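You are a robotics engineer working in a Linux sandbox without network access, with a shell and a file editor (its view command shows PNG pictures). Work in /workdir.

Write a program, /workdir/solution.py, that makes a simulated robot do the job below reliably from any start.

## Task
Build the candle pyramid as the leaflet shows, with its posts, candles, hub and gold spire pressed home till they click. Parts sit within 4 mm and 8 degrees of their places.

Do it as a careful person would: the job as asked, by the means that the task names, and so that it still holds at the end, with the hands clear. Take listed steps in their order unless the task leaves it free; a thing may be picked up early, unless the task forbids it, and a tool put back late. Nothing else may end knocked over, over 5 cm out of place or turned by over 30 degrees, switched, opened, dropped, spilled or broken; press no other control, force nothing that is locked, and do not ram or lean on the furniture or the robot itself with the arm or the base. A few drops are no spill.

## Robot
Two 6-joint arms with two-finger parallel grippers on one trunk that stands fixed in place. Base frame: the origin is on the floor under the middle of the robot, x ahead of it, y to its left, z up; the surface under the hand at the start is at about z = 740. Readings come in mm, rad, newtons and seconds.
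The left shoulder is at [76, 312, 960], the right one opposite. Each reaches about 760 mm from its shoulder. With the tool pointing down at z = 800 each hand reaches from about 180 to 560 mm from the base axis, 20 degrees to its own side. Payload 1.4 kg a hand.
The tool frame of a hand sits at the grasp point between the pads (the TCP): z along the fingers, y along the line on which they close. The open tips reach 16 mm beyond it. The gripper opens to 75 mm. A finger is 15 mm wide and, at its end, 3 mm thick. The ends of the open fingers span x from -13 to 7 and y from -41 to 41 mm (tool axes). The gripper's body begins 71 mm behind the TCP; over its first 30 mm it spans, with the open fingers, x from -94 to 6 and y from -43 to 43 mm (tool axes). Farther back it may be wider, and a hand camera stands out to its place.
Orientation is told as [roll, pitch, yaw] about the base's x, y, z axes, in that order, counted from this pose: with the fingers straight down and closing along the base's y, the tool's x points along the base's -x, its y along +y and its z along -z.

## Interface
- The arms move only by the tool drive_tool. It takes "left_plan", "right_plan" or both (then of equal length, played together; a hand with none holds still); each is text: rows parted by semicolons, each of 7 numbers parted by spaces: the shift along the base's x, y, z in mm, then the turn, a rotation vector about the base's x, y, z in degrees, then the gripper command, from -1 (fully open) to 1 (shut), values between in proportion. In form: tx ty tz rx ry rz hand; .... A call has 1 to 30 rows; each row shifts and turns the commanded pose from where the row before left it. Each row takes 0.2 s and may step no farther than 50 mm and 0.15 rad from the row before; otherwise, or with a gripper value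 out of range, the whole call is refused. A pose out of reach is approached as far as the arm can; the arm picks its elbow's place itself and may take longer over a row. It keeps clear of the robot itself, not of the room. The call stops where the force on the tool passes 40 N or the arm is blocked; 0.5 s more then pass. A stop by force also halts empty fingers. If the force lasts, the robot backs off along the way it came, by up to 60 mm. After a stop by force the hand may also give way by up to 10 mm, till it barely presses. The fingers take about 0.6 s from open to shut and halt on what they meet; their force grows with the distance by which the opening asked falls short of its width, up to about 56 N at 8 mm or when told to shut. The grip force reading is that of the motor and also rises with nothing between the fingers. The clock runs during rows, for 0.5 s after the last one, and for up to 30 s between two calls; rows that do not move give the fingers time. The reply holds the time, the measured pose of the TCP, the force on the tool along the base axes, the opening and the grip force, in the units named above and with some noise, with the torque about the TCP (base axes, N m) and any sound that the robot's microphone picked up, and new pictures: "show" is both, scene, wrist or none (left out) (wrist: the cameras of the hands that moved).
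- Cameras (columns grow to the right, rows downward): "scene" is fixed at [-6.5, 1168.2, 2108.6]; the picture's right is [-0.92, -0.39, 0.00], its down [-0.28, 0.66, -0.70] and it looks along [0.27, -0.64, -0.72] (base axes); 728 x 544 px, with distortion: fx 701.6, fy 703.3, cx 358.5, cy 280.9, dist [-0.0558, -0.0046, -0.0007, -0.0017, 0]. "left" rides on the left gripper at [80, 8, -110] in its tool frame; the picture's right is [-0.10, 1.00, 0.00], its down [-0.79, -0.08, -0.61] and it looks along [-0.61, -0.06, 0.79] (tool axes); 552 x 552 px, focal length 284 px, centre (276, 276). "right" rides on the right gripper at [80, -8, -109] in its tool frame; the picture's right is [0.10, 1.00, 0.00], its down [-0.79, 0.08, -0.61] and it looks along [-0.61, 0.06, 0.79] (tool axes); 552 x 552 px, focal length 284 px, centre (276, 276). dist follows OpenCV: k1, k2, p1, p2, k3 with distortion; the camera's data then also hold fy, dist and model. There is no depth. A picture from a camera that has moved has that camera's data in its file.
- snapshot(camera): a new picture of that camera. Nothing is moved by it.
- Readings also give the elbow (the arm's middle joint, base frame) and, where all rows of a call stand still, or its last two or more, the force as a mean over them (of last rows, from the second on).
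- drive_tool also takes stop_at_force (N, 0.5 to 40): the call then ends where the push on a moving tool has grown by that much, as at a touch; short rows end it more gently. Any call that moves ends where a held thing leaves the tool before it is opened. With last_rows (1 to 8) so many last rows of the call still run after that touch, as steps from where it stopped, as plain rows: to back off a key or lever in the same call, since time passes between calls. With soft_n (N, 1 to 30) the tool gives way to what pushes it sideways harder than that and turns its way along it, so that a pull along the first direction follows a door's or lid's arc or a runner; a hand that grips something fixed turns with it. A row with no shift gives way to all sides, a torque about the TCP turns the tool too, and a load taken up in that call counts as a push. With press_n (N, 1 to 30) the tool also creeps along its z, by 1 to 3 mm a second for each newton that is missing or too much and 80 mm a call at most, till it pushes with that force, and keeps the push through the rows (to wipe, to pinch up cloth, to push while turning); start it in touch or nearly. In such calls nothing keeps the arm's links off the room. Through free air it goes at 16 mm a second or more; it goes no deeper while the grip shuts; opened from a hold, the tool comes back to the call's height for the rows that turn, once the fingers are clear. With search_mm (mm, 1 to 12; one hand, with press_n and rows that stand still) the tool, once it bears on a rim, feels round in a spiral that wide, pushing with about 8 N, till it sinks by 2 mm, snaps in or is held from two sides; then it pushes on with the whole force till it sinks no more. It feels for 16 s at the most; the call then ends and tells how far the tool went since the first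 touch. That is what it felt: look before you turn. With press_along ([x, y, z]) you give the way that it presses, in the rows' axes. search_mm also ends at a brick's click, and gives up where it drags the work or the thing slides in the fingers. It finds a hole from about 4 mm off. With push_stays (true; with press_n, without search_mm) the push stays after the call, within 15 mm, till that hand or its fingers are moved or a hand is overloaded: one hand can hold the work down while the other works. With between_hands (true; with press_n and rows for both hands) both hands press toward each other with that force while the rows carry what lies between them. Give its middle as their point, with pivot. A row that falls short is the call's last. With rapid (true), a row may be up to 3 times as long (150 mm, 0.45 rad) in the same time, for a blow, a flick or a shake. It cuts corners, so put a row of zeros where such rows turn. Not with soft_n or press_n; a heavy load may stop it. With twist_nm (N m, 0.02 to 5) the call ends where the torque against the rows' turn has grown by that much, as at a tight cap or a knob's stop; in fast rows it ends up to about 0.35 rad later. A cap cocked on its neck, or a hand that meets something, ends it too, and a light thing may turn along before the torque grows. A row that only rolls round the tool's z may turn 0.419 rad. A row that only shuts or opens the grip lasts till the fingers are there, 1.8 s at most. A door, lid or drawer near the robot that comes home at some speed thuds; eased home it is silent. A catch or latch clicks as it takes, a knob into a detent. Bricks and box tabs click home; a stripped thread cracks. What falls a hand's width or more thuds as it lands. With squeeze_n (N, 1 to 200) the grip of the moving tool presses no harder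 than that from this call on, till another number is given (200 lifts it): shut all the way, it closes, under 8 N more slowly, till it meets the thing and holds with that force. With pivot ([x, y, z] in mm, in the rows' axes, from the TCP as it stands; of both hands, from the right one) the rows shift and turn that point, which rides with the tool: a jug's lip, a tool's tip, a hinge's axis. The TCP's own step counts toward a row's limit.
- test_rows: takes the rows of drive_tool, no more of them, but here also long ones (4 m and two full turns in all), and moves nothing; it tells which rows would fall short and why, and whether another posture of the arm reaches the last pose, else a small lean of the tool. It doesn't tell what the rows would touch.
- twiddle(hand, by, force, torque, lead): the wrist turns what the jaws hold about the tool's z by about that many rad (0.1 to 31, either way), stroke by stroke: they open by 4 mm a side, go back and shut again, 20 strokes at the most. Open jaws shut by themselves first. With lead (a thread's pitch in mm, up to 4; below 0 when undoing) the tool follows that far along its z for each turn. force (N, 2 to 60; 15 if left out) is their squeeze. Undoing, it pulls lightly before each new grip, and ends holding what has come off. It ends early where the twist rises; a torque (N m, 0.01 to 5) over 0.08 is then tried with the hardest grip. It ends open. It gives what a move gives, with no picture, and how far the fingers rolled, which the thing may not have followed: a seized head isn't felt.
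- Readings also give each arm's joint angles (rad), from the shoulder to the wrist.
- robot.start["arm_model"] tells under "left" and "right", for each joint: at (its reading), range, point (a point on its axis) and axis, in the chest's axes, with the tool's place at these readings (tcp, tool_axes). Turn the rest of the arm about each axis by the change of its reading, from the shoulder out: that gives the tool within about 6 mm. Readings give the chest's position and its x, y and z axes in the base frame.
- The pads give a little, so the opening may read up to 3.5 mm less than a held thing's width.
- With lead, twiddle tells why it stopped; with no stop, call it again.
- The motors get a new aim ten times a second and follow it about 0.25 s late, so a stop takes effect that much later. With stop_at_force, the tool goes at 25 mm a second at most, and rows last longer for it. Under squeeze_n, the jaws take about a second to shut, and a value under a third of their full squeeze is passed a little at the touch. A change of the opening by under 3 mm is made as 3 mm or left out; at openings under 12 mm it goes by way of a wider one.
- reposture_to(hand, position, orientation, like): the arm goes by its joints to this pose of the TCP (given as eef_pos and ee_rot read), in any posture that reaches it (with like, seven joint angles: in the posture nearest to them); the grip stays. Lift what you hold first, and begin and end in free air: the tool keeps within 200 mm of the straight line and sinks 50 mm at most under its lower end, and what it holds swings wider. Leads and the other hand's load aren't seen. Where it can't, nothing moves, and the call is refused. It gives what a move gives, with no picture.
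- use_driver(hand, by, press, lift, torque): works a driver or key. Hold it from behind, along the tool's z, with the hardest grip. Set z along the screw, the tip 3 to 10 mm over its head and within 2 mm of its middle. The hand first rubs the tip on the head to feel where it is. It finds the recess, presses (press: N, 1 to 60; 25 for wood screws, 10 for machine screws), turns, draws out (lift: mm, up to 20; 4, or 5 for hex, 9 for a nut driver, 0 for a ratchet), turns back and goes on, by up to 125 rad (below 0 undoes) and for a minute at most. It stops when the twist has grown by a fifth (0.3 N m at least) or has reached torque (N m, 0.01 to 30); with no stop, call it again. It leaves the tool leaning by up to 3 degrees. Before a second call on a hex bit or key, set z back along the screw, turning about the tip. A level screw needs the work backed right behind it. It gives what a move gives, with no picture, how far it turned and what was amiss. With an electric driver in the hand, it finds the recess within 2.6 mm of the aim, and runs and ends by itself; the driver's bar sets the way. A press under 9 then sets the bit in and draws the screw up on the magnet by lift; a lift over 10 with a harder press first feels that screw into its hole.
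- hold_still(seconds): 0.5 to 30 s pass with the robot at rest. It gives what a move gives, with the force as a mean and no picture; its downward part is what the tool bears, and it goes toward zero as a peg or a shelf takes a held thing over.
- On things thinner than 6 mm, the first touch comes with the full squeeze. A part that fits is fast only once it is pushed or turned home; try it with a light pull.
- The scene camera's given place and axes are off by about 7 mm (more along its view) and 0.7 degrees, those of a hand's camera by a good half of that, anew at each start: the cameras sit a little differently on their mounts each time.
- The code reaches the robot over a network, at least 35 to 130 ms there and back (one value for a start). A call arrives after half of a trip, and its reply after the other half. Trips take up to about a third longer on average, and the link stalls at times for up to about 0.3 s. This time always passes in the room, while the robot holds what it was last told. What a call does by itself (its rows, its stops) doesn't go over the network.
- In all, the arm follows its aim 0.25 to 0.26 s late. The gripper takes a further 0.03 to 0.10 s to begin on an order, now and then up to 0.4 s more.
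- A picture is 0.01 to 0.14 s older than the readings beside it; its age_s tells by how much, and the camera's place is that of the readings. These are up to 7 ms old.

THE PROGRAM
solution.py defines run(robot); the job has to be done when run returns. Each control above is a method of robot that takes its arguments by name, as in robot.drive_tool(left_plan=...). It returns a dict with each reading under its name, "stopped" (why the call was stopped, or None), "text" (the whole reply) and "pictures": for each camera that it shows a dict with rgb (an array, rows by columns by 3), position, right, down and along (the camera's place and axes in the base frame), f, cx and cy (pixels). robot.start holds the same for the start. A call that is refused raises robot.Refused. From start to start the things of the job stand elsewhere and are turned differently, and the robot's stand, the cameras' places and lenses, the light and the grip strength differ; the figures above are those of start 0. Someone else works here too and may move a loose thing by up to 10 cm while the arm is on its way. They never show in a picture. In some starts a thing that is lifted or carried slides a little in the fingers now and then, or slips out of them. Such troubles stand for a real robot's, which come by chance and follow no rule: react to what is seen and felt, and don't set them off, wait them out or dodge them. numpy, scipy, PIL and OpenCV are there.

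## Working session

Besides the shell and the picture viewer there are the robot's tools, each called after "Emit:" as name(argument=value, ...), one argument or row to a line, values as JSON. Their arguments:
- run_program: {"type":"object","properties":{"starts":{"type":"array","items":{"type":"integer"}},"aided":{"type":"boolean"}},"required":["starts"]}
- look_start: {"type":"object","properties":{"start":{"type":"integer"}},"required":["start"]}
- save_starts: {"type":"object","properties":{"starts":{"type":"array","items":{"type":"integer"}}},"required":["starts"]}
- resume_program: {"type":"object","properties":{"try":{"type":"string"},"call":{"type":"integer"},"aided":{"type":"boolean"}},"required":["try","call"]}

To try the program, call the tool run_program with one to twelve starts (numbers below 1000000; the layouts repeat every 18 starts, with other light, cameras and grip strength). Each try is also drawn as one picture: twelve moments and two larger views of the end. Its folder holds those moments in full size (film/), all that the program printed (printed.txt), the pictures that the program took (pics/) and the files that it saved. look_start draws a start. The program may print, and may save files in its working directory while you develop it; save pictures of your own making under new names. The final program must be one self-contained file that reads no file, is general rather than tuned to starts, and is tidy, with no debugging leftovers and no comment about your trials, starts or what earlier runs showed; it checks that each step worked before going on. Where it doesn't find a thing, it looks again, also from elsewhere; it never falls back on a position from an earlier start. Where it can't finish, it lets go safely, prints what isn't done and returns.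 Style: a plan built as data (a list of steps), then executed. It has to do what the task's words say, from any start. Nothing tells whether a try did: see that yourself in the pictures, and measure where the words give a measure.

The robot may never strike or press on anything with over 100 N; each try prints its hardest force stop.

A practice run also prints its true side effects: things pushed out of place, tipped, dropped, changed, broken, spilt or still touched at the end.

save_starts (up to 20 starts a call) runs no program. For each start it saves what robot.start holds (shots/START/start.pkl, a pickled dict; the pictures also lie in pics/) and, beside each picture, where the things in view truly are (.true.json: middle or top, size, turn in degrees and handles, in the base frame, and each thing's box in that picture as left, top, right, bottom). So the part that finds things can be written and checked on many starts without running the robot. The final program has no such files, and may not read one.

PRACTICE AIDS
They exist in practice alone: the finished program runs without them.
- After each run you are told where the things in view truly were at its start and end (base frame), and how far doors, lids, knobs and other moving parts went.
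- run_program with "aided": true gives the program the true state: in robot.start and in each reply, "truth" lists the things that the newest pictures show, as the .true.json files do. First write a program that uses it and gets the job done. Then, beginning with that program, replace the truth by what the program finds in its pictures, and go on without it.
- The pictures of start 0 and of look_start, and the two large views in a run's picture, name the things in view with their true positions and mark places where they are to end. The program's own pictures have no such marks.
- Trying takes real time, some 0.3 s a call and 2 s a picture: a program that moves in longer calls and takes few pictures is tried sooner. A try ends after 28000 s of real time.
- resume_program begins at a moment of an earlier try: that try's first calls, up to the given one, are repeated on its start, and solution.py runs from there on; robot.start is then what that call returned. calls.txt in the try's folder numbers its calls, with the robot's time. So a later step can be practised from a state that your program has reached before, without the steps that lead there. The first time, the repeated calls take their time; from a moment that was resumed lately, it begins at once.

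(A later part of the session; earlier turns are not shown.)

```bash
cd /workdir && cat src/80_build.py
```

```text
# ---------------------------------------------------------------- building

PICK_MARGIN, PLACE_MARGIN, STRADDLE_MARGIN = 7.0, 3.0, 4.0      # of each open finger from the part
RELEASE = 2 * PLACE_MARGIN + 1.5            # by how much the fingers open to let go
ROOMY = 352.0                               # from this x on, the robot's own front does not hinder a grip on a vane

# Views of the table: the point looked at, the distance, the elevation and the turn from the arm's own direction.
SURVEY = [((470, -330), 400, 50, 0), ((500, -120), 430, 44, -12), ((460, -30), 370, 58, 14),
          ((470, 330), 400, 50, 0), ((350, 210), 330, 66, 8), ((500, 120), 430, 44, 12), ((460, 30), 370, 58, -14)]
SEARCH = [((x, side * y), 340, elevation, side * aside) for elevation, aside in ((62, 15), (50, -22))
          for x in (350, 470, 590) for y in (60, 240, 430) for side in (1, -1)]


def viewpoint(arm, target, distance, elevation, side=0.0):
    """The tool pose from which the camera sees a point, well below the fingertips; a flatter one if that is out of reach."""
    azimuth = bearing(target[:2] - arm.foot) + side * DEG
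    eye = target - distance * turn(UP * azimuth) @ turn((0, elevation * DEG, 0))[:, 0]
    tool = tool_at(eye, (elevation - 72) * DEG, azimuth) @ pose(-arm.camera.local[:3, 3])
    if elevation > 35 and arm.slack(arm.angles_for(tool)) < 0.02:
        return viewpoint(arm, target, distance, elevation - 4, side)
    return tool


def cheapest(plans):
    return min(plans, key=lambda plan: plan[0])


class Builder:
    def __init__(self, robot):
        self.world = World(robot.start)
        self.sight, self.moves = Sight(robot, self.world), Moves(robot, self.world)
        self.arms = list(self.world.arms.values())
        self.base, self.rotor = self.world.all(BASE)[0], self.world.all(TURNTABLE)[0]
        self.rack, self.shoved = self.world.all(VANE_RACK)[0], 0.0
        self.active = self.step = None

    # ------------------------------------------------------------ finding

    def home(self, arm):
        return tool_at((285, np.sign(arm.foot[1]) * 330, 1000), -15 * DEG)

    def nearer(self, point):
        return min(self.arms, key=lambda arm: np.linalg.norm(arm.foot - point[:2]))

    def use(self, arm):
        """Parks the other arm, if that one worked last."""
        if self.active not in (None, arm):
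            self.moves.travel(self.active, self.home(self.active))
        self.active = arm

    def missing(self):
        return [body for body in self.world.kit if body.parent is None and not body.found]

    def look_over(self, target, distance, elevation, side):
        """Looks at a point with the nearer hand, or with one that holds a part, and seeks there what is missing."""
        arm = next((arm for arm in self.arms if arm.load), self.nearer(target))
        self.use(arm)
        self.moves.travel(arm, viewpoint(arm, np.r_[target, TABLE][:3], distance, elevation, side))
        view = self.sight.look(arm)
        for body in self.missing():
            self.seek(view, body)

    def seek(self, view, body):
        """A part that has slipped or been knocked may also be caught over its seat, or lie on its side."""
        step, kind, sight = self.step, body.kind, self.sight
        rack, seat = body.stock
        if rack and sight.confirm(view, body, rack, [rack.pose() @ seat]):
            return
        if step.kind is kind and step.host:
            host = self.world.all(step.host)[0]
            spins = np.arange(-60, 60, 15) * DEG if kind is CROWN else [0]
            guesses = [step.seat] + [step.seat @ at(0, 0, rim, spin) for rim in kind.rims for spin in spins]
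            if sight.confirm(view, body, host, [host.pose() @ T for T in guesses]):
                return
        if kind.stands and sight.locate(view, body, standing(kind)):
            return
        if step.action != "survey" and (kind is TURNTABLE or not kind.period):
            sight.locate(view, body, lying(kind))

    def survey(self, step):
        """Learns how the cameras sit, and looks over the table with both hands."""
        if self.active is None:
            for arm in self.arms:
                self.sight.calibrate(arm)
                self.moves.glide(arm, [arm.angles_for(self.home(arm))])
        for view in SURVEY:
            self.look_over(*view)
        self.search()

    def search(self):
        """Looks for what is missing from more and more places, beginning where it was last."""
        for body in self.missing():
            last = body.pose()[:2, 3]
            for view in sorted(SEARCH, key=lambda view: np.linalg.norm(view[0] - last) - 6 * view[2]):
                if not body.found:
                    with suppress(Trouble):
                        self.look_over(*view)
            if not body.found:
                raise Trouble(f"the {body.kind.name} is not to be seen")

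    # ------------------------------------------------------------ choosing

    def obstacles(self, part):
        return Obstacles(placed(body for body in self.world.parts if body is not part))

    def carry_plan(self, part, start, goal, bound=np.inf):
        """The cheapest (cost, arm, grip) that takes a part from one pose to another."""
        obstacles, kind, best = self.obstacles(part), part.kind, (np.inf, None, None)
        for arm in self.arms:
            pick, place = Access(arm, kind, start, obstacles, PICK_MARGIN - 2), Access(arm, kind, goal, obstacles, PLACE_MARGIN)
            cost, grip = best_grip(pick, place, kind.period, min(bound, best[0]))
            best = cheapest([best, (cost, arm, grip)])
        return best

    def place_plan(self, arm, goal):
        """The cost of holding the part, as it lies in the fingers, at the goal, and its best turn there."""
        part, kind = arm.load, arm.load.kind
        spins = np.arange(0, 2 * np.pi - 0.01, kind.period or 5 * DEG)
        choices = np.array([[at(0, 0, 0, spin) @ inverse(part.local) for spin in spins]]), np.zeros(1)
        cost, grip = Access(arm, kind, goal, self.obstacles(part), PLACE_MARGIN, choices).best()
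        return cost, grip @ part.local

    def parts_plan(self, parts, goal, bound=np.inf):
        """The cheapest (cost, arm, grip, part) that brings one of the parts to a pose."""
        best = (np.inf, None, None, None)
        for part in parts:
            best = cheapest([best, (*self.carry_plan(part, part.pose(), goal, min(bound, best[0])), part)])
        return best

    def best_rotor_turn(self, parts, host, seat):
        """The turn of the rotor after which a seat on it is easiest to fill: in line with the arm and the axis.

        A vane's slot lies a little ahead of that line, which leaves reach for turning on to the next one.
        """
        local, axis, best = self.rotor.local, self.rotor.pose()[:2, 3], (AWKWARD + 3, 0.0)
        if parts[0].kind is VANE:
            return wrap(bearing(axis - self.nearer(self.rack.pose()[:2, 3]).foot) + 15 * DEG - heading(host.pose() @ seat))
        for angle in sorted(np.arange(-180, 180, 12) * DEG, key=abs):
            effort = (angle != 0) * 0.5 + abs(angle) / 3
            self.rotor.local = at(0, 0, 0, angle) @ local
            goal = host.pose() @ seat
            cost, arm, _, _ = self.parts_plan(parts, goal, best[0] - effort)
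            if arm:
                aslant = bearing(goal[:2, 3] - axis) - bearing(axis - arm.foot)
                best = min(best, (cost + effort + 2 * np.sin(aslant) ** 2, angle))
        self.rotor.local = local
        return best[1]

    def best_shove(self, vanes):
        """How far to push the rack away so that these vanes are easy to grip, short of touching anything else."""
        family = self.world.family(self.rack)
        others = Obstacles(placed(body for body in self.world.parts if body not in family))
        cloud = np.vstack([carry(T, solid.skin) for solid, T in placed(family)])
        wanted, way = ROOMY - min(vane.pose()[0, 3] for vane in vanes), 0
        while way < wanted and others.tree.query(cloud + self.rack.pose()[:3, 0] * (way + 3))[0].min() > 12:
            way += 3
        return way

    def stops(self, part):
        """Poses on free spots of the table in which the part can be left for a moment, the handiest first."""
        reach = np.linalg.norm(part.kind.solid.skin[:, :2], axis=1).max()
        spots = np.mgrid[290:620:40, -460:440:40, TABLE:TABLE + 1].reshape(3, -1).T
        room = self.obstacles(part).tree.query(spots + UP * 10)[0] - reach
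        costs = np.hypot(spots[:, 0] - 350, spots[:, 1] / 2) / 100 + lack(room, 70, 25)
        yaws = heading(part.pose()) + np.array([0] if part.kind.headings > 3 else [0, 40, -40]) * DEG
        return [at(*spots[index], yaw) for index in np.argsort(costs) if room[index] > 15 for yaw in yaws]

    # ------------------------------------------------------------ handling

    def shake(self, host):
        """After a touch, the host may have slid a little and the rotor may have turned."""
        self.world.loosen(host.chain()[-1], spread(0.4, 0, 0, 0.25))
        if self.rotor in host.chain():
            self.world.loosen(self.rotor, spread(0.15, 0.25, 0, 3))
            self.sight.spun = self.rotor

    def reach(self, arm, part, grip, opening):
        """Brings the open fingers down on both sides of a part."""
        moves, sight, kind = self.moves, self.sight, part.kind
        self.use(arm)
        arm.opening = min(opening, OPENING)
        planned = part.pose() @ grip
        moves.travel(arm, shifted(planned, UP * hover_height(kind, part.pose(), planned)))
        sight.look(arm, part)
        if np.linalg.norm(gap_between(planned, part.pose() @ grip) * (1, 1, 1, 60, 60, 60)) > 16:
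            raise Trouble(f"the {kind.name} has been moved")
        moves.line(arm, shifted(part.pose() @ grip, UP * 40), shifted(part.pose() @ grip, UP * 14))
        sight.look(arm, part)
        goal = part.pose() @ grip
        moves.settle(arm, shifted(goal, UP * 14), (2.8, 2.8, 8))
        moves.line(arm, goal)
        if moves.settle(arm, goal, 2.0) > 2:
            raise Trouble(f"the fingers do not get round the {kind.name}", part)

    def take(self, arm, part, grip):
        """Closes the fingers on a part."""
        self.reach(arm, part, grip, part.kind.width + 2 * PICK_MARGIN)
        self.moves.grip(arm, 0.0)
        if not -7 < arm.gap - part.kind.width < 6:
            raise Trouble(f"the fingers missed the {part.kind.name}", part)

    def hold(self, arm, part, grip):
        self.take(arm, part, grip)
        self.world.hand_over(part, arm, np.array([0.4, 1.0, 0.4, 0.015, 0.015, 0.015]))
        arm.load = part

    def pick(self, arm, part, grip):
        self.hold(arm, part, grip)
        self.moves.rise(arm, part.kind.rims[0] + 22)
        self.look_at_load(arm)

    def look_at_load(self, arm, *needed):
        if arm.gap < arm.load.kind.width - 7:
            raise Trouble(f"the {arm.load.kind.name} has slipped out")
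        self.world.loosen(arm.load, spread(0.15, 0.4))
        self.sight.look(arm, arm.load, *needed)

    def let_go(self, arm, parent):
        """The held part stays where it is, on this parent."""
        part = arm.load
        self.moves.relax(arm)
        self.world.hand_over(part, parent, spread(0.8, 1.0))
        arm.load = None
        self.moves.grip(arm, arm.gap + RELEASE)
        self.moves.rise(arm, hover_height(part.kind, part.pose(), arm.pose()))
        self.sight.look(arm, part)

    def set_down(self, arm, T):
        """Sets the held part on the table."""
        part = arm.load
        T = T @ self.place_plan(arm, T)[1]
        self.moves.travel(arm, shifted(T, UP * 24) @ inverse(part.local))
        with suppress(Trouble):
            self.look_at_load(arm)
        self.moves.swoop(arm, shifted(T, UP * 2) @ inverse(part.local), 10)
        self.moves.line(arm, shifted(arm.pose(), UP * (T[2, 3] - part.pose()[2, 3] - 2)), stride=2, free=False)
        self.let_go(arm, None)
        self.world.put(part, None, at(*part.pose()[:2, 3], TABLE, heading(part.pose())), spread(2, 0.05, 0.05, 2))

    def relay(self, parts, goal):
        """Takes one of the parts to a place on the table from which a hand can bring it to the goal."""
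        best = (2 * AWKWARD, None)
        for rank, stop in enumerate(self.stops(parts[0])):
            if best[0] < 3 + rank / 10:
                break
            onward = self.carry_plan(parts[0], stop, goal, min(AWKWARD, best[0] - 0.5))[0]
            if onward < np.inf:
                cost, *plan = self.parts_plan(parts, stop, best[0] - onward)
                best = cheapest([best, (cost + onward, *plan, stop)])
        if best[1]:
            _, arm, grip, part, stop = best
            self.pick(arm, part, grip)
            self.set_down(arm, stop)

    def shove(self, way):
        """Slides the vane rack along its own x, with both open fingers against one of its long sides."""
        moves, rack, side = self.moves, self.rack, np.sign(way)
        arm = self.nearer(rack.pose()[:2, 3])
        touch = tool_at((RACK_SIDES[0] - 21 if way > 0 else RACK_SIDES[1] + 7, 0, 21), 0)
        self.use(arm)
        arm.opening = OPENING
        moves.travel(arm, rack.pose() @ at(-7 * side, 0, 60) @ touch)
        self.sight.look(arm, rack)
        moves.line(arm, rack.pose() @ at(-7 * side, 0, 60) @ touch, rack.pose() @ at(-7 * side, 0, 0) @ touch)
        before, lead = rack.pose(), 0.0
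        for _ in range(2):
            moves.line(arm, before @ at(way + lead, 0, 0) @ touch, stride=5, free=False)
            made, _, lifted = (inverse(before) @ arm.pose() @ inverse(touch))[:3, 3]
            made -= 0.9 * lifted * (way > 0)    # the fingers' slanting edges ride up
            lead = np.clip(way - made, -30, 30)
        rack.local, self.shoved = before @ at(made, 0, 0), self.shoved + made
        self.world.loosen(rack, spread(3, 0, 0, 2))
        moves.line(arm, *(rack.pose() @ at(-9 * side, 0, height) @ touch for height in (3, 60)))
        self.sight.look(arm, rack)

    def misfit(self, part, host, seat):
        """By how much a part is aside from its seat, above it, and turned."""
        gap = gap_between(alike(part.kind, host.pose() @ seat, part.pose()), part.pose())
        return np.linalg.norm(gap[:2]), gap[2], np.linalg.norm(gap[3:])

    def turn_rotor(self, yaw, tolerance):
        """Turns the turntable, with all that it carries, to this angle on the base."""
        for _ in range(8):
            wanted = wrap(yaw - heading(self.rotor.local))
            if abs(wanted) < tolerance:
                return
            strokes = int(abs(wanted) / (95 * DEG)) + 1
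            plans = (self.stroke_plan(wanted / count) for count in (strokes, strokes + 1, 2 * strokes + 2))
            plan = next((plan for plan in plans if plan[0] < AWKWARD), None)
            if plan is None:
                raise Trouble("no hand can turn the turntable")
            self.stroke(*plan[1:])
        raise Trouble("the turntable does not turn as it should")

    def stroke_plan(self, angle):
        """The cheapest (cost, arm, grip, handle, way to hold it, angle) that turns the rotor by this angle."""
        vanes, hubs = ([body for body in self.world.all(kind) if body.seat] for kind in (VANE, HUB))
        handles = [(vane, way) for vane in vanes for way in STRADDLES] or [(body, body.kind) for body in hubs or [self.rotor]]
        local, plans = self.rotor.local, []
        for handle, way in handles:
            ends = []
            for self.rotor.local in (local @ at(0, 0, 0, angle), local):
                obstacles = self.obstacles(handle)
                ends.append([Access(arm, way, handle.pose(), obstacles, PLACE_MARGIN + 1) for arm in self.arms])
            for arm, end, start in zip(self.arms, *ends):
                cost, grip = best_grip(start, end, 2 * np.pi)
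                plans.append((cost + 1.5 * (arm is not self.active), arm, grip, handle, way, angle))
        return cheapest(plans)

    def stroke(self, arm, grip, handle, way, angle):
        """Takes the rotor round by a handle. A vane is only straddled, so that nothing tugs at the shaft."""
        moves, rotor = self.moves, self.rotor
        touch, lag = np.sign(angle) * np.array(STRADDLES.get(way, (0, 0))) * DEG
        if way in STRADDLES:
            self.reach(arm, handle, grip, way.width + 2 * STRADDLE_MARGIN)
        else:
            self.take(arm, handle, grip)
        axis, tool = pose(rotor.pose()[:3, 3]), arm.pose()
        steps = np.linspace(0, angle + lag, int(abs(angle + lag) / (6 * DEG)) + 2)[1:]
        moves.line(arm, *(axis @ at(0, 0, 0, a) @ inverse(axis) @ tool for a in (*steps, angle + lag - touch)), free=False)
        rotor.local = rotor.local @ at(0, 0, 0, gap_between(tool, arm.pose())[5] - lag + touch)
        self.shake(rotor)
        if way not in STRADDLES:
            moves.relax(arm)
            moves.grip(arm, arm.gap + RELEASE)
        moves.rise(arm, hover_height(handle.kind, handle.pose(), arm.pose()))
        self.sight.look(arm, handle)

    def spare(self, kind):
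        """The parts of a kind that are still to be fitted; one that is on the pyramid already goes first."""
        parts = [body for body in self.world.all(kind) if not body.seat]
        return [body for body in parts if self.base in body.chain()] or parts

    def fetch(self, step, host):
        """Picks up a part in such a way that it can be brought to the step's seat."""
        parts = self.spare(step.kind)
        if self.rotor in host.chain() and step.seat[:2, 3].any():
            self.aim(step)
        cost = self.parts_plan(parts, host.pose() @ step.seat)[0]
        if cost > 2.5 and parts[0].parent is self.rack and (way := self.best_shove(parts)) > 8:
            self.shove(way)
        elif cost > AWKWARD and step.kind.stands:
            self.relay(parts, host.pose() @ step.seat)
        cost, arm, grip, part = self.parts_plan(parts, host.pose() @ step.seat)
        if cost == np.inf:
            raise Trouble(f"no hand can bring the {step.kind.name} to its seat")
        self.pick(arm, part, grip)

    def put_aside(self, arm):
        """Sets the held part back in its rack, or else on a free spot of the table."""
        rack, seat = arm.load.stock
        cost, spin = self.place_plan(arm, rack.pose() @ seat) if rack else (np.inf, None)
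        if cost < AWKWARD:
            Seating(self, arm, rack, seat @ spin).insert()
            self.let_go(arm, rack)
            return
        stop = next((T for T in self.stops(arm.load) if self.place_plan(arm, T)[0] < 4), None)
        if stop is None:
            raise Trouble(f"there is no place to put the {arm.load.kind.name} down")
        self.set_down(arm, stop)

    # ------------------------------------------------------------ the steps

    def aim(self, step):
        """Turns the rotor so that the step's seat is easy to fill."""
        angle = self.best_rotor_turn(self.spare(step.kind), self.world.all(step.host)[0], step.seat)
        self.turn_rotor(heading(self.rotor.local) + angle, 11 * DEG)

    def fit(self, step):
        """Fetches a part and sets it in its seat. One that is in there already is not lifted, only pressed down."""
        world, kind = self.world, step.kind
        host, part = world.all(step.host)[0], self.spare(kind)[0]
        aside, height, _ = self.misfit(part, host, step.seat)
        if not self.active.load and aside < 3 and -4 < height < kind.rims[-1] - 3:
            cost, arm, grip = self.carry_plan(part, part.pose(), part.pose())
            if cost == np.inf:
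                raise Trouble(f"no hand can get at the {kind.name}")
            self.hold(arm, part, grip)
            seating = Seating(self, arm, host, alike(kind, step.seat, inverse(host.pose()) @ part.pose()))
        else:
            if not self.active.load:
                self.fetch(step, host)
            arm, part = self.active, self.active.load
            cost, spin = self.place_plan(arm, host.pose() @ step.seat)
            if cost == np.inf:
                self.put_aside(arm)
                raise Trouble(f"the {kind.name} lay badly in the fingers")
            seating = Seating(self, arm, host, step.seat @ spin)
            seating.insert()
        clicks = world.clicks
        seating.bottom_out()
        self.let_go(arm, host)
        aside, height, angle = self.misfit(part, host, step.seat)
        if world.clicks <= clicks if kind.click else np.hypot(aside, height) > 3.2 or angle > 7 * DEG:
            raise Trouble(f"the {kind.name} is not home", part)
        part.seat = step
        seat = host.pose() @ step.seat
        world.put(part, host, seat @ at(0, 0, 0, wrap(heading(inverse(seat) @ part.pose()), kind.period or 1e-6)), spread(0.4, 0.7, 0.4, 2))

    def replace(self, step):
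        """Draws the vane rack back to where it stood."""
        if self.shoved > 15:
            self.shove(-self.shoved)

    def align(self, step):
        self.turn_rotor(heading(step.seat), 3.5 * DEG)

    def finish(self, step):
        """Leaves the hands empty and clear of the work."""
        self.moves.retreat(self.active, 30)
        if self.active.load:
            self.put_aside(self.active)
        self.moves.travel(self.active, self.home(self.active))

    def recover(self, suspect):
        """Gets the hand clear, takes another look at the suspect, and finds what has been lost."""
        arm = self.active
        self.moves.relax(arm)
        if arm.load and arm.gap < arm.load.kind.width - 7:
            suspect, arm.load = arm.load, None
            self.world.lose(suspect)
        if not arm.load and arm.opening == 0:
            self.moves.grip(arm, max(arm.gap + 8, 30))
        self.moves.retreat(arm, 50)
        if suspect and suspect is not arm.load:
            place = suspect.pose()[:3, 3].clip((300, -480, TABLE), (620, 420, TABLE + 120))
            self.shake(suspect)
            self.look_over(place, 340, 55, 0)
            for body in suspect.chain()[::-1]:
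                share, count = merit(self.sight.quality, [body])
                if not body.seat and share < SURE and (body is suspect or count >= 40):
                    self.world.lose(body)
                    break
        self.search()
```

```bash
cd /workdir && cat src/90_plan.py src/95_run.py tmp/dev.py tmp/mock.py mk.sh tmp/rep.py tmp/sub.py; cat tmp/lg.sh tmp/tb.sh
```

```text
# ---------------------------------------------------------------- the plan

class Step:
    """An action of the builder. To fit is to set a part of some kind in a seat on its host."""

    def __init__(self, action, kind=None, host=None, seat=np.eye(4)):
        self.action, self.kind, self.host, self.seat = action, kind, host, seat

    def __str__(self):
        return f"{self.action} the {self.kind.name}" if self.kind else self.action


HUB_SEAT = at(0, 0, SHAFT_TOP, 30 * DEG)
VANE_SEATS = [at(0, 0, HUB_TOP, k * 60 * DEG) @ at(SLOT, 0, 0) @ IN_SLOT for k in (1, 2, 3, 4, 5, 0)]
PLAN = [
    Step("survey"),
    Step("fit", TURNTABLE, BASE, at(0, 0, WASHER_TOP, -40 * DEG)),
    Step("fit", TOADSTOOL, TURNTABLE, at(*PEGS[1], DISC_TOP)),
    *(Step("fit", FIR, TURNTABLE, at(*PEGS[k], DISC_TOP)) for k in (0, 2)),
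    Step("aim", VANE, TURNTABLE, HUB_SEAT @ VANE_SEATS[0]),
    *(Step("fit", POST, BASE, at(*HOLES[k], BASE_TOP)) for k in (2, 0, 1)),
    *(Step("fit", CANDLE, BASE, at(*CUPS[k], 21.6)) for k in (2, 0, 1)),
    Step("fit", CROWN, BASE, at(0, 0, BASE_TOP + POST_TOP)),
    Step("fit", HUB, TURNTABLE, HUB_SEAT),
    *(Step("fit", VANE, HUB, seat) for seat in VANE_SEATS),
    Step("replace", VANE_RACK),
    Step("fit", SPIRE, HUB, at(0, 0, HUB_TOP)),
    Step("align", TURNTABLE),
    Step("finish"),
]


TRIES = 5


def carry_out(builder, step):
    """Does one step; after a trouble it recovers and tries again. Returns the trouble that it gave up on."""
    builder.step, trouble = step, None
    for _ in range(TRIES):
        try:
            if trouble:
                builder.recover(getattr(trouble, "suspect", None))
            getattr(builder, step.action)(step)
            return None
        except (Trouble, builder.moves.robot.Refused) as error:
            trouble = error
            print(f"{step}: {error}")
    return trouble


def run(robot):
    builder = Builder(robot)
    for index, step in enumerate(PLAN):
        if carry_out(builder, step):
            print("Not done: " + ", ".join(map(str, PLAN[index:])))
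            carry_out(builder, Step("finish"))
            return
    print("The pyramid is built.")


# ======== development harness
import pickle, time, os, glob, functools, traceback, sys
np.set_printoptions(linewidth=220, suppress=True, precision=2)
LOG = open('out.txt', 'w'); T0 = time.time(); ST = {'calls': 0, 'time': 0, 'depth': 0, 'pic': 0, 'truth': []}
def note(*a): print('%3d %4d %4d' % (ST['calls'], ST['time'], time.time() - T0), ' ' * ST['depth'], *a, file=LOG, flush=True)
def brief(x):
    if isinstance(x, Arm): return x.name
    if isinstance(x, Body): return x.kind.name if x.kind else '?'
    if isinstance(x, Kind): return x.name
    if isinstance(x, Step): return str(x)
    if isinstance(x, np.ndarray) and x.shape == (4, 4):
        z = x[:3, 2]; return '<%.1f %.1f %.1f p%d h%d>' % (*x[:3, 3], np.degrees(np.arccos(min(1, abs(z[2])))), np.degrees(np.arctan2(x[0, 1] * -1, x[1, 1])))
    if isinstance(x, (float, np.floating)): return '%.2f' % x
    if isinstance(x, (int, str, bool, np.bool_)) or x is None: return str(x)
    if isinstance(x, tuple) and len(x) < 7: return '(' + ' '.join(map(brief, x)) + ')'
    return ''
def trace(cls, name, after=None):
    f = getattr(cls, name)
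    @functools.wraps(f)
    def g(self, *a, **k):
        if after is None: note(name, *map(brief, a))
        ST['depth'] += 1
        try: r = f(self, *a, **k)
        finally: ST['depth'] -= 1
        if after: note(name, *after(self, r, *a, **k))
        return r
    setattr(cls, name, g)
class Spy:
    def __init__(s, robot): s.robot, s.start, s.Refused = robot, robot.start, robot.Refused
    def __getattr__(s, n):
        def call(**k):
            if ST['calls'] > MAX_CALLS: raise Abort
            r = getattr(s.robot, n)(**k); ST['calls'] += 1; ST['time'] = r.get('time', ST['time'])
            if 'left_eef_pos' in r: ST['last'] = (r['time'], r['left_eef_pos'], r['right_eef_pos'])
            extra = [l for l in r['text'].split('\n') if l and not l.startswith(('time', 'left_', 'right_', 'chest', 'picture')) and 'joints allow' not in l and not l.startswith('stops so far')]
            if extra and n != 'snapshot': note('!!', ' / '.join(extra)[:400])
            if 'truth' in r and r.get('pictures'): ST['truth'] = r['truth']
            return r
        return call
def tip(arm):
    b = arm.load
    return carry(b.pose(), (0, 0, b.solid.skin[:, 2].min())) if b else arm.pose()[:3, 3]
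def off(self, arm):
    if not arm.load or 'seat' not in ST or ST['seat'].part is not arm.load: return ''
    return 'OFF %s tilt %.1f' % (ST['seat'].offset(), np.degrees(np.arccos(min(1, arm.load.pose()[2, 2]))))
TRUE = {'pyramid base': (BASE, 32), 'turntable': (TURNTABLE, 81), 'little fir': (FIR, 27), 'little toadstool': (TOADSTOOL, 20.5), 'turned post': (POST, 63.5), 'red candle': (CANDLE, 35), 'fan hub': (HUB, 16)}
_look = Sight.look
def look(self, arm, *needed):
    pic = self.picture; keep = []
    self.picture = lambda a: keep.append(pic(a)) or keep[-1]
    try: return _look(self, arm, *needed)
    finally:
        del self.picture
        v = keep[0]; self.world.arrange(v); im = cv2.resize(v.rgb.astype('u1')[:, :, ::-1], None, fx=2, fy=2, interpolation=cv2.INTER_CUBIC)
        for b in self.world.parts + arm.fingers:
            for p in v.outline(b.solid, b.pose())[1]: cv2.circle(im, tuple(int(x) for x in ((p + .5) * 2 - .5) * 16), 12, (255, 0, 255), -1, cv2.LINE_AA, 4)
        cv2.imwrite('v%04d.jpg' % ST['calls'], im[::-1, ::-1][330:])
        pickle.dump((v.rgb.astype('u1'), arm.name, v.pose, arm.pose(), arm.gap, [(b.kind.name, b.pose(), self.quality.get(b), b is arm.load) for b in self.world.parts], ST['truth']), open('p%04d.pkl' % ST['calls'], 'wb'))
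        q = self.quality; show = list(needed) + [b for b in q if b not in needed and b.kind and (b.kind is BASE or q[b][0] < SURE and q[b][1] > 30)]
        note('look', arm.name, ' '.join('%s %.2f/%d' % (b.kind.name[:6], *q.get(b, (0, 0))) for b in show), off(self, arm), 'hand %s' % arm.load.local[:3, 3] if arm.load else '')
Sight.look = look
for n in ('reach', 'stroke', 'put_aside', 'aim', 'pick', 'let_go', 'turn_rotor', 'fit', 'align', 'search', 'relay', 'set_down', 'recover', 'survey', 'inspect', 'shove'):
    if hasattr(Builder, n): trace(Builder, n)
for n in ('enter', 'sink', 'bottom_out'): trace(Seating, n)
_sinit = Seating.__init__
def sinit(self, *a): _sinit(self, *a); ST['seat'] = self; note('seating')
Seating.__init__ = sinit
_tinit = Trouble.__init__
class Abort(Exception): pass
def tinit(self, *a):
    note('TROUBLE', a[0]); _tinit(self, *a); ST['troubles'] = ST.get('troubles', 0) + 1
    if ST['troubles'] > MAX_TROUBLES: raise Abort
MAX_TROUBLES = 99; MAX_CALLS = 1000
Trouble.__init__ = tinit
trace(Builder, 'misfit', lambda s, r, *a: ('%.2f aside %.2f high %.1f deg, clicks %d' % (r[0], r[1], r[2] / DEG, s.world.clicks),))
trace(Builder, 'stroke_plan', lambda s, r, *a: (brief(r),))
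trace(Sight, 'best_spin', lambda s, r, *a: ('%.0f' % (r / DEG),))
trace(Moves, 'coax', lambda s, r, arm, *a: ('F', arm.force, off(s, arm)))
trace(Sight, 'confirm', lambda s, r, v, b, h, g: (b.kind.name, brief(h), len(g), r, brief(b.pose()) if r else '', s.quality.get(b) if r else ''))
trace(Sight, 'mend', lambda s, r, v, b: (b.kind.name, s.quality.get(b), brief(b.pose())))
trace(Moves, 'travel', lambda s, r, arm, T: (arm.name, brief(T), gap_between(T, arm.pose())[:3], 'q3 %.2f' % arm.angles[2]))
trace(Moves, 'line', lambda s, r, arm, *T, **k: (brief(T[-1]), 'err', gap_between(T[-1], arm.pose())[:3], 'F', arm.force, off(s, arm)))
trace(Moves, 'push', lambda s, r, arm, f, *a: (f, 'F', arm.force, 'gap', arm.gap, off(s, arm)))
trace(Moves, 'relax', lambda s, r, arm: ('F', arm.force, off(s, arm)))
trace(Moves, 'grip', lambda s, r, arm, o: (brief(o), 'gap', arm.gap, 'F', arm.force))
class Pack(pickle.Pickler):
    def persistent_id(s, o):
        if isinstance(o, (Kind, Solid, Step)): return next(i for i, x in enumerate(shared()) if x is o)
        if isinstance(o, Spy): return 'robot'
        if isinstance(o, type) and o.__name__ in CLASSES: return o.__name__
class Unpack(pickle.Unpickler):
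    def persistent_load(s, i): return s.robot if i == 'robot' else globals()[i] if isinstance(i, str) else shared()[i]
CLASSES = 'Builder World Arm Body Sight Moves'.split()
def shared():
    kinds = [BASE, POST_RACK, VANE_RACK, TURNTABLE, FIR, TOADSTOOL, POST, CANDLE, CROWN, HUB, VANE, SPIRE]
    return kinds + [k.solid for k in kinds] + FINGERS + [PALM] + PLAN
def key(last): return '%.1f_%s' % (last[0], '_'.join('%.0f' % x for x in (*last[1], *last[2])))
def checkpoint(b, index):
    a = b.active; b.moves.send(a, [a.command])
    with open('ck_%s.pkl' % key(ST['last']), 'wb') as f: Pack(f).dump((b, index, ST['calls']))
    note('CHECKPOINT before step', index, 'call', ST['calls'], 'real %d s' % (time.time() - T0))
def begin(robot):
    robot = Spy(robot); st = robot.start
    if st.get('time', 0) > 1:
        now = np.r_[st['time'], st['left_eef_pos'], st['right_eef_pos']]
        far = lambda f: np.abs(np.float64(os.path.basename(f)[3:-4].split('_')) - now).max()
        f = min(sorted(glob.glob('/workdir/runs/*/ck_*.pkl'), reverse=True), key=far); note('resume', f, now); assert far(f) < 4, now
        u = Unpack(open(f, 'rb')); u.robot = robot; b, index, ST['calls'] = u.load(); w = b.world
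        return b, index
    return Builder(robot), -1
def run(robot):
    b, first = begin(robot); first = max(first, 0)
    try:
        for i in range(first, min(len(PLAN), first + STEPS)):
            note('=== STEP', i, PLAN[i])
            if carry_out(b, PLAN[i]): note('GAVE UP'); print('GAVE UP at', i); break
            checkpoint(b, i + 1)
    except Exception:
        note(traceback.format_exc()); print(traceback.format_exc()[-300:])
# smoke test of the whole plan with perfect sight and no contact: mock.py start
import sys, json, pickle, os
os.makedirs('/tmp/mock', exist_ok=True); os.chdir('/tmp/mock')
exec(compile(open('/workdir/solution.py').read(), 'solution.py', 'exec'))
from scipy.spatial.transform import Rotation as Rot
k = int(sys.argv[1]); st = pickle.load(open(f'/workdir/shots/{k}/start.pkl', 'rb'))
things = [t for t in json.load(open(f'/workdir/shots/{k}/pics/000_scene.true.json'))['things']]
tr = lambda n: [t for t in things if t['name'] == n]
class Fake:
    Refused = type('Refused', (Exception,), {})
    def __init__(s):
        s.start = st; s.t = 0; s.arms = {n: Arm(n, st) for n in HANDS}; s.cmd = {n: a.forward(a.command)[0] for n, a in s.arms.items()}; s.r = dict(st)
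    def drive_tool(s, **kw):
        n = 'left' if 'left_plan' in kw else 'right'; rows = np.array([[float(x) for x in r.split()] for r in kw[n + '_plan'].split(';')]); assert len(rows) <= 30
        for r in rows:
            assert np.linalg.norm(r[:3]) <= 50 and np.linalg.norm(r[3:6]) * DEG <= .15 and abs(r[6]) <= 1, r
            s.cmd[n] = moved(s.cmd[n], np.r_[r[:3], r[3:6] * DEG]); a = s.arms[n]; q = a.solve(s.cmd[n]); a.load = B.world.arms[n].load; tr_ = a.trail(q); a.angles = np.clip(a.angles, q + tr_[1], q + tr_[0])
        T = a.forward(a.angles)[0]; s.t += .2 * len(rows) + .5; gap = (1 - r[6]) / 2 * 75
        if gap < 1: gap = min(B.world.kit, key=lambda b: np.linalg.norm(carry(b.pose(), b.solid.skin) - T[:3, 3], axis=1).min() + 99 * (not b.kind.width)).kind.width if not B.world.arms[n].load else B.world.arms[n].load.kind.width
        s.r.update({'time': s.t, n + '_eef_pos': T[:3, 3], n + '_ee_rot': Rot.from_matrix(T[:3, :3] @ np.diag([-1., 1, -1])).as_euler('xyz'), n + '_finger_gap': gap, 'text': '', 'stopped': None})
        return dict(s.r)
def place(w):
    def put(kind, x, y, yaw=0, i=0): w.put(w.all(kind)[i], None, at(x, y, TABLE, yaw * DEG), np.zeros(6))
    t = tr('pyramid base')[0]; put(BASE, *t['centre'][:2], t['yaw'] + 90)
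    t = tr('turntable')[0]; put(TURNTABLE, *t['centre'][:2], t['yaw'] + 90)
    for i, c in enumerate(([t['centre'] for t in tr('little fir')] + [(330, 300), (300, 230)])[:2]): put(FIR, *c[:2], 0, i)
    put(TOADSTOOL, *([t['centre'] for t in tr('little toadstool')] + [(400, 150)])[0][:2])
    t = tr('crown plate')[0]; put(CROWN, *t['centre'][:2], t['yaw'] + 90)
    c = np.mean([t['centre'] for t in tr('turned post') + tr('red candle')], 0); put(POST_RACK, *c[:2], tr('turned post')[0]['yaw'] + 90)
    c = np.mean([t['centre'] for t in tr('fan vane')], 0); y = tr('fan vane')[0]['yaw']; put(VANE_RACK, *(c[:2] - 36 * np.array([np.cos(y * DEG), np.sin(y * DEG)])), y)
    put(HUB, 540, -450); put(SPIRE, 620, -420)
def fake_look(self, arm, *needed): note('look', arm.name); self.spun = None; self.quality = {b: (.8, 100) for b in self.world.parts}
Sight.look = fake_look; Sight.calibrate = lambda s, a: None
def fake_push(self, arm, force, point): self.world.clicks += force > 10
Moves.push = fake_push; Moves.coax = lambda s, arm, p, d: s.line(arm, shifted(arm.pose(), -UP * min(d, 1.5)), free=False)
_init = Builder.__init__
def init(self, robot):
    global B; _init(self, robot); B = self; place(self.world)
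Builder.__init__ = init; checkpoint = lambda b, i: None
run(Fake()); print(k, 'calls', ST['calls'], 'time', ST['time'], 'real', time.time() - T0)
#!/bin/bash
# mk.sh N [extra] : development build that does N steps
cd /workdir; cat src/*.py tmp/dev.py > solution.py; echo "STEPS = ${1:-99}" >> solution.py; echo "$2" >> solution.py; python -m py_compile solution.py; rm -rf __pycache__
# rebuilds a world and a view from a run's picture dump: replay(run, call)
exec(open('/workdir/tmp/ck.py').read())
_cache = {}
def replay(run, call):
    d = f'/workdir/runs/{run}'
    if run not in _cache: _cache[run] = sorted(glob.glob(d + '/ck_*.pkl'), key=os.path.getmtime)[0]
    b = load(_cache[run]); w = b.world
    rgb, name, cam, tool, gap, parts, _ = pickle.load(open(f'{d}/p{call:04d}.pkl', 'rb'))
    arm = w.arms[name]; arm.read = tool; arm.errors[:] = 0; arm.angles = arm.solve(tool); arm.effects = arm.error_effects(arm.angles)
    arm.camera.local = inverse(tool) @ cam; arm.gap = gap
    for s, f in zip((1, -1), arm.fingers): f.local = at(0, s * gap / 2, 0)
    w.covariance[:] = 0; w.covariance[arm.states.start:arm.states.start + 6, arm.states.start:arm.states.start + 6] = np.diag(DRIFT ** 2)
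    left = list(w.kit)
    for body in left: body.found = False; body.parent = None
    for n, T, q, held in parts:
        body = next(x for x in left if x.kind.name == n); left.remove(body)
        w.put(body, arm if held else None, T, spread(0.4, 1) if held else spread(0.3, 0.2))
        if held: arm.load = body
    v = View(dict(rgb=rgb, f=283.8, cx=276, cy=276, position=cam[:3, 3], right=cam[:3, 0], down=cam[:3, 1], along=cam[:3, 2])); v.arm = arm
    w.arrange(v); v.balance()
    return b, w, arm, v
def looks(run, pattern):
    return [int(l.split()[0]) for l in open(f'/workdir/runs/{run}/out.txt') if all(p in l for p in pattern.split(','))]
def sub(p, *pairs):
    p='/workdir/'+p; s=open(p).read()
    for a,b in zip(pairs[::2],pairs[1::2]):
        assert s.count(a)==1,(p,a,s.count(a)); s=s.replace(a,b)
    open(p,'w').write(s)
def between(p, a, b, new):
    p='/workdir/'+p; s=open(p).read(); assert s.count(a)==1,(a,s.count(a)); i=s.index(a); j=s.index(b,i) if b else len(s)
    open(p,'w').write(s[:i]+new+s[j:])
#!/bin/bash
# lg.sh run from to : the log between two call numbers
awk -v a=$2 -v b=$3 '$1+0>=a && $1+0<=b {$2="";$3=""; print}' /workdir/runs/$1/out.txt | sed -e 's/  */ /g' -e 's/\[ /[/g' -e 's/np.float64//' | cut -c1-${4:-150}
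#!/bin/bash
# tb.sh runprefix : troubles and sounds other than snaps
for d in /workdir/runs/$1*; do echo "== $(basename $d) $(grep CHECKPOINT $d/out.txt | tail -1 | awk '{print "step",$7,"call",$9,"real",$11}')"
grep -h "TROUBLE\|!!" $d/out.txt | grep -v "heard: snap$" | awk '{$2="";$3="";print}' | sed -e 's/  */ /g' -e 's/TROUBLE/T/' -e 's/!! heard://' -e 's/the //g' | cut -c1-${2:-70} | uniq -f1 | tr '\n' '|'; echo; done
```

```bash
cd /workdir && bash tmp/tb.sh 030 60; for d in runs/030*; do echo $d; awk '/=== STEP/{s=$6} /!!/{printf "%s:%s | ", s, substr($0,index($0,"!!")+10,40)}' $d/out.txt | sed -e 's/ \+/ /g'; echo; done
```

```text
== 030_start200 step 24 call 668 real 4003
202  snap / stopped in row 3 (left hand): arm was blocked; c|202 T left arm stopped short|224 !! stopped in row 3 (left hand): arm was blocked; comman|224 T left arm stopped short|225  snap / stopped in row 8 (left hand): arm was blocked; c|225 T left arm stopped short|250  snap / stopped in row 3 (left hand): arm was blocked; c|250 T left arm stopped short|390  pop / stopped in row 5 (right hand): held thing left to|390 T right arm stopped short|
== 030_start201 step 4 call 109 real 638
142 !! stopped in row 16 (right hand): held thing left tool;|142 T right arm stopped short|154 T no hand can bring fir to its seat|
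== 030_start202 step 24 call 795 real 4886
225  snap / stopped in row 2 (left hand): arm was blocked; c|225 T left arm stopped short|238 T fingers do not get round post|396  pop|398  pop, pop|402  snap / stopped in row 3 (right hand): held thing left t|402 T right arm stopped short|405 T crown plate does not show where it should|417  pop|473 T vane is not home|630 T vane lay badly in fingers|720 T vane is not home|
== 030_start203 step 1 call 20 real 142
30 T turntable does not show where it should|
== 030_start204 step 24 call 625 real 4012
22 T turntable does not show where it should|
== 030_start205 step 24 call 702 real 4332

== 030_start206 step 24 call 618 real 3793
372  pop, pop|373  snap, snap|
== 030_start207 step 19 call 634 real 3906
50 T toadstool has been moved|379  pop|440 T vane lay badly in fingers|508  pop|517 T right arm does not reach|638 T vane does not show where it should|
== 030_start208 step 24 call 673 real 4307
212 !! stopped in row 2 (left hand): arm was blocked; comman|212 T left arm stopped short|213  snap / stopped in row 8 (left hand): arm was blocked; c|213 T left arm stopped short|326 T crown plate does not show where it should|373  pop|
== 030_start209 step 21 call 683 real 4475
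219  snap / stopped in row 2 (left hand): arm was blocked; c|219 T left arm stopped short|464 T vane is not home|712  snap, pop, pop|713  pop|719 T spire is not home|735 T hub does not show where it should|740  pop|740 T right arm did not get there|
== 030_start210 step 14 call 422 real 2627
200  snap / stopped in row 4 (left hand): arm was blocked; c|200 T left arm stopped short|226  snap / stopped in row 2 (left hand): arm was blocked; c|226 T left arm stopped short|380  pop, pop|381  snap, snap|477  pop, pop, pop|488 T hub does not show where it should|511 T vane lay badly in fingers|515 T hub does not show where it should|
== 030_start211 step 24 call 695 real 4377
208  snap / stopped in row 3 (left hand): arm was blocked; c|208 T left arm stopped short|233 !! stopped in row 4 (left hand): arm was blocked; comman|233 T left arm stopped short|234  snap / stopped in row 8 (left hand): arm was blocked; c|234 T left arm stopped short|632  pop, pop|633  snap, snap|
runs/030_start200
6:snap / stopped in row 3 (left hand): the | 7: in row 3 (left hand): the arm was block | 7:snap / stopped in row 8 (left hand): the | 8:snap / stopped in row 3 (left hand): the | 9:snap | 10:snap | 11:snap | 12:pop / stopped in row 5 (right hand): the | 12:snap | 13:snap | 21:snap | 
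runs/030_start201
4: in row 16 (right hand): the held thing | 
runs/030_start202
6:snap | 7:snap / stopped in row 2 (left hand): the | 8:snap | 9:snap | 10:snap | 11:snap | 12:pop | 12:pop, pop | 12:snap / stopped in row 3 (right hand): th | 12:pop | 13:snap | 21:snap | 
runs/030_start203

runs/030_start204
6:snap | 7:snap | 8:snap | 9:snap | 10:snap | 11:snap | 13:snap | 21:snap | 
runs/030_start205
6:snap | 7:snap | 8:snap | 9:snap | 10:snap | 11:snap | 13:snap | 21:snap | 
runs/030_start206
6:snap | 7:snap | 8:snap | 9:snap | 10:snap | 11:snap | 12:pop, pop | 12:snap, snap | 13:snap | 21:snap | 
runs/030_start207
6:snap | 7:snap | 8:snap | 9:snap | 10:snap | 11:snap | 12:pop | 12:snap | 13:snap | 15:pop | 15:snap | 
runs/030_start208
6:snap | 7: in row 2 (left hand): the arm was block | 7:snap / stopped in row 8 (left hand): the | 8:snap | 9:snap | 10:snap | 11:snap | 12:pop | 12:snap | 13:snap | 21:snap | 
runs/030_start209
6:snap | 7:snap / stopped in row 2 (left hand): the | 8:snap | 9:snap | 10:snap | 11:snap | 13:snap | 21:snap, pop, pop | 21:pop | 21:snap | 21:pop | 
runs/030_start210
6:snap / stopped in row 4 (left hand): the | 7:snap / stopped in row 2 (left hand): the | 8:snap | 9:snap | 10:snap | 11:snap | 12:pop, pop | 12:snap, snap | 13:snap | 14:pop, pop, pop | 
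runs/030_start211
6:snap / stopped in row 3 (left hand): the | 7: in row 4 (left hand): the arm was block | 7:snap / stopped in row 8 (left hand): the | 8:snap | 9:snap | 10:snap | 11:snap | 13:snap | 19:pop, pop | 19:snap, snap | 21:snap | 
```

```bash
cd /workdir && for a in "200 383 393" "206 364 376" "207 372 383" "208 366 377" "210 373 384"; do set -- $a; echo "== $1"; bash tmp/lg.sh 030_start$1 $2 $3 140 | sed -e 's/<[^>]*>//' -e 's/hand \[.*//'; done
```

```text
== 200
383 line  err [1.2 0.92 1.77] F [0.4 0.2 1.5] OFF [2.99 0.04 14.48] tilt 0.6
383 enter 10.80 -1 6
385 mend crown plate ((0.7364272271883352), 159) 
385 look right crown 0.74/159 base 0.84/85 OFF [-2.75 1.65 10.02] tilt 4.9 
387 look right crown 0.75/153 base 0.81/97 OFF [0.02 1.14 15.45] tilt 1.9 
389 look right crown 0.75/152 base 0.82/91 OFF [-0.14 0.83 14.52] tilt 0.4 
390 !! heard: pop / stopped in row 5 (right hand): the held thing left the tool; the commanded pose is now the measured one
390 TROUBLE the right arm stopped short
390 recover None
391 !! heard: snap
391 relax F [0.9 0.4 -0.1] OFF [2. 1.36 6.66] tilt 0.9
392 grip 30 gap 30.0 F [0.96 0.36 -0.29]
393 line  err [-0.13 -0.22 0.69] F [-2.5 -0.9 -1.1]
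== 206
364 look right crown 0.74/160 base 0.83/80 OFF [-2.09 1.8 53.59] tilt 0.4 
364 enter 26.70 12.80 11
366 look right crown 0.74/158 base 0.82/90 OFF [-0.55 -0.29 29.43] tilt 0.1 
367 line  err [-0.22 0.14 0.08] F [-0.4 -0.8 -0.2] OFF [-0.69 -0.07 22.78] tilt 0.1
367 sink 12.80
368 line  err [-0.02 0.53 -0.84] F [0.1 0.5 -0.5] OFF [-0.51 0.42 16.48] tilt 0.2
369 line  err [0.25 0.11 0.44] F [0.5 0.5 0.7] OFF [-0.38 0.4 13.21] tilt 0.1
369 enter 10.80 -1 6
371 look right crown 0.72/138 base 0.83/92 OFF [-0.31 -0.4 12.33] tilt 0.1 
372 !! heard: pop, pop
372 line  err [-0.12 0.03 1.7 ] F [-1. 0.2 1.2] OFF [-0.4 -0.33 8.5 ] tilt 0.1
372 sink -1
373 !! heard: snap, snap
373 line  err [-0.62 -0.26 -0.54] F [-0.1 -0.2 0.2] OFF [-1.08 -0.29 2.46] tilt 0.1
374 line  err [-0.42 0.23 0.73] F [-0.1 -0.6 0.8] OFF [-0.64 0.09 -0.31] tilt 0.2
374 bottom_out
374 let_go right base
375 relax F [-1.3 -0.8 -1.6] OFF [-0.64 0.09 0.09] tilt 0.2
376 grip 46.60 gap 46.2 F [-0.42 -0.58 -0.39]
== 207
372 line  err [-0.03 0.27 1.1 ] F [0.8 -0.5 0. ] OFF [-1.4 0.58 18.46] tilt 0.4
373 line  err [0.21 0.37 1.9 ] F [1.5 0.4 1.4] OFF [-1.17 0.75 14.83] tilt 0.4
373 enter 10.80 -1 6
375 look right crown 0.70/128 base 0.79/92 OFF [-0.63 -0.18 14.28] tilt 0.2 
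376 line  err [0.07 0.47 2.58] F [0.1 0. 0.3] OFF [-0.24 0.15 9.24] tilt 0.5
378 look right crown 0.69/128 base 0.79/94 OFF [-0.27 -0.75 14.69] tilt 0.2 
379 !! heard: pop
379 line  err [0.8 0.66 3.71] F [0. -0.2 1.1] OFF [0.86 -0.63 10.35] tilt 0.3
380 !! heard: snap
381 look right crown 0.72/125 base 0.78/93 OFF [-0.91 -0.48 14.08] tilt 0.9 
383 look right crown 0.72/125 base 0.81/90 OFF [0. 0.28 15.03] tilt 0.2 
== 208
366 line  err [-1.02 0.35 -1.8 ] F [-1. -0.4 -0.2] OFF [-2.57 -0.11 20.93] tilt 0.5
366 sink 12.80
367 line  err [-0.58 0.22 -1.73] F [0.4 0. 0.5] OFF [-3.12 -0.32 13.65] tilt 0.4
367 enter 10.80 -1 6
369 look left crown 0.60/134 base 0.77/85 OFF [-0.46 -0.34 14.48] tilt 0.2 
370 line  err [0.13 -0.32 3.41] F [-1.4 0.1 2.3] OFF [-0.09 -0.48 10.14] tilt 0.1
372 look left crown 0.60/136 base 0.79/81 OFF [0.28 1.05 14.8 ] tilt 0.5 
373 !! heard: pop
373 line  err [-0.16 -0.83 2.75] F [0.3 0.6 0.4] OFF [0.69 0.32 9.53] tilt 0.4
374 !! heard: snap
375 look left crown 0.61/129 base 0.78/83 OFF [-1.18 0.53 12.6 ] tilt 1.6 
376 line  err [-0.55 -0.18 0.05] F [0.3 0.1 -0.4] OFF [-1.49 0.05 6.85] tilt 1.5
376 sink -1
377 line  err [-0.03 -0.3 1.11] F [0.8 0.7 -0.6] OFF [-1.29 -0.22 2.43] tilt 1.4
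== 210
373 line  err [0.22 0.48 0.73] F [1.6 -0.4 -0.1] OFF [0.46 1.17 13.47] tilt 0.2
373 enter 10.80 -1 6
375 look right crown 0.71/148 base 0.84/88 OFF [-0.35 1.07 13.46] tilt 0.1 
377 look right crown 0.72/146 base 0.85/87 OFF [0.47 0.96 14.43] tilt 0.2 
379 look right crown 0.72/146 base 0.85/87 OFF [-0.1 0.26 14.83] tilt 0.1 
380 !! heard: pop, pop
380 line  err [-0.06 0.24 0.43] F [0.4 0.7 0.6] OFF [-0.08 0.53 7.27] tilt 0.1
380 sink -1
381 !! heard: snap, snap
381 line  err [-0.2 0.21 0.54] F [-0.5 -0.1 0.1] OFF [-0.19 0.8 2.35] tilt 0.1
382 line  err [-0.1 -0.15 1.01] F [-1.1 -0.4 1.4] OFF [-0.24 0.71 0.01] tilt 0.1
382 bottom_out
382 let_go right base
383 relax F [-1.8 -0.7 -0.4] OFF [-0.25 0.26 0.7 ] tilt 0.2
384 grip 45.90 gap 45.4 F [-0.46 -0.63 -0.45]
```

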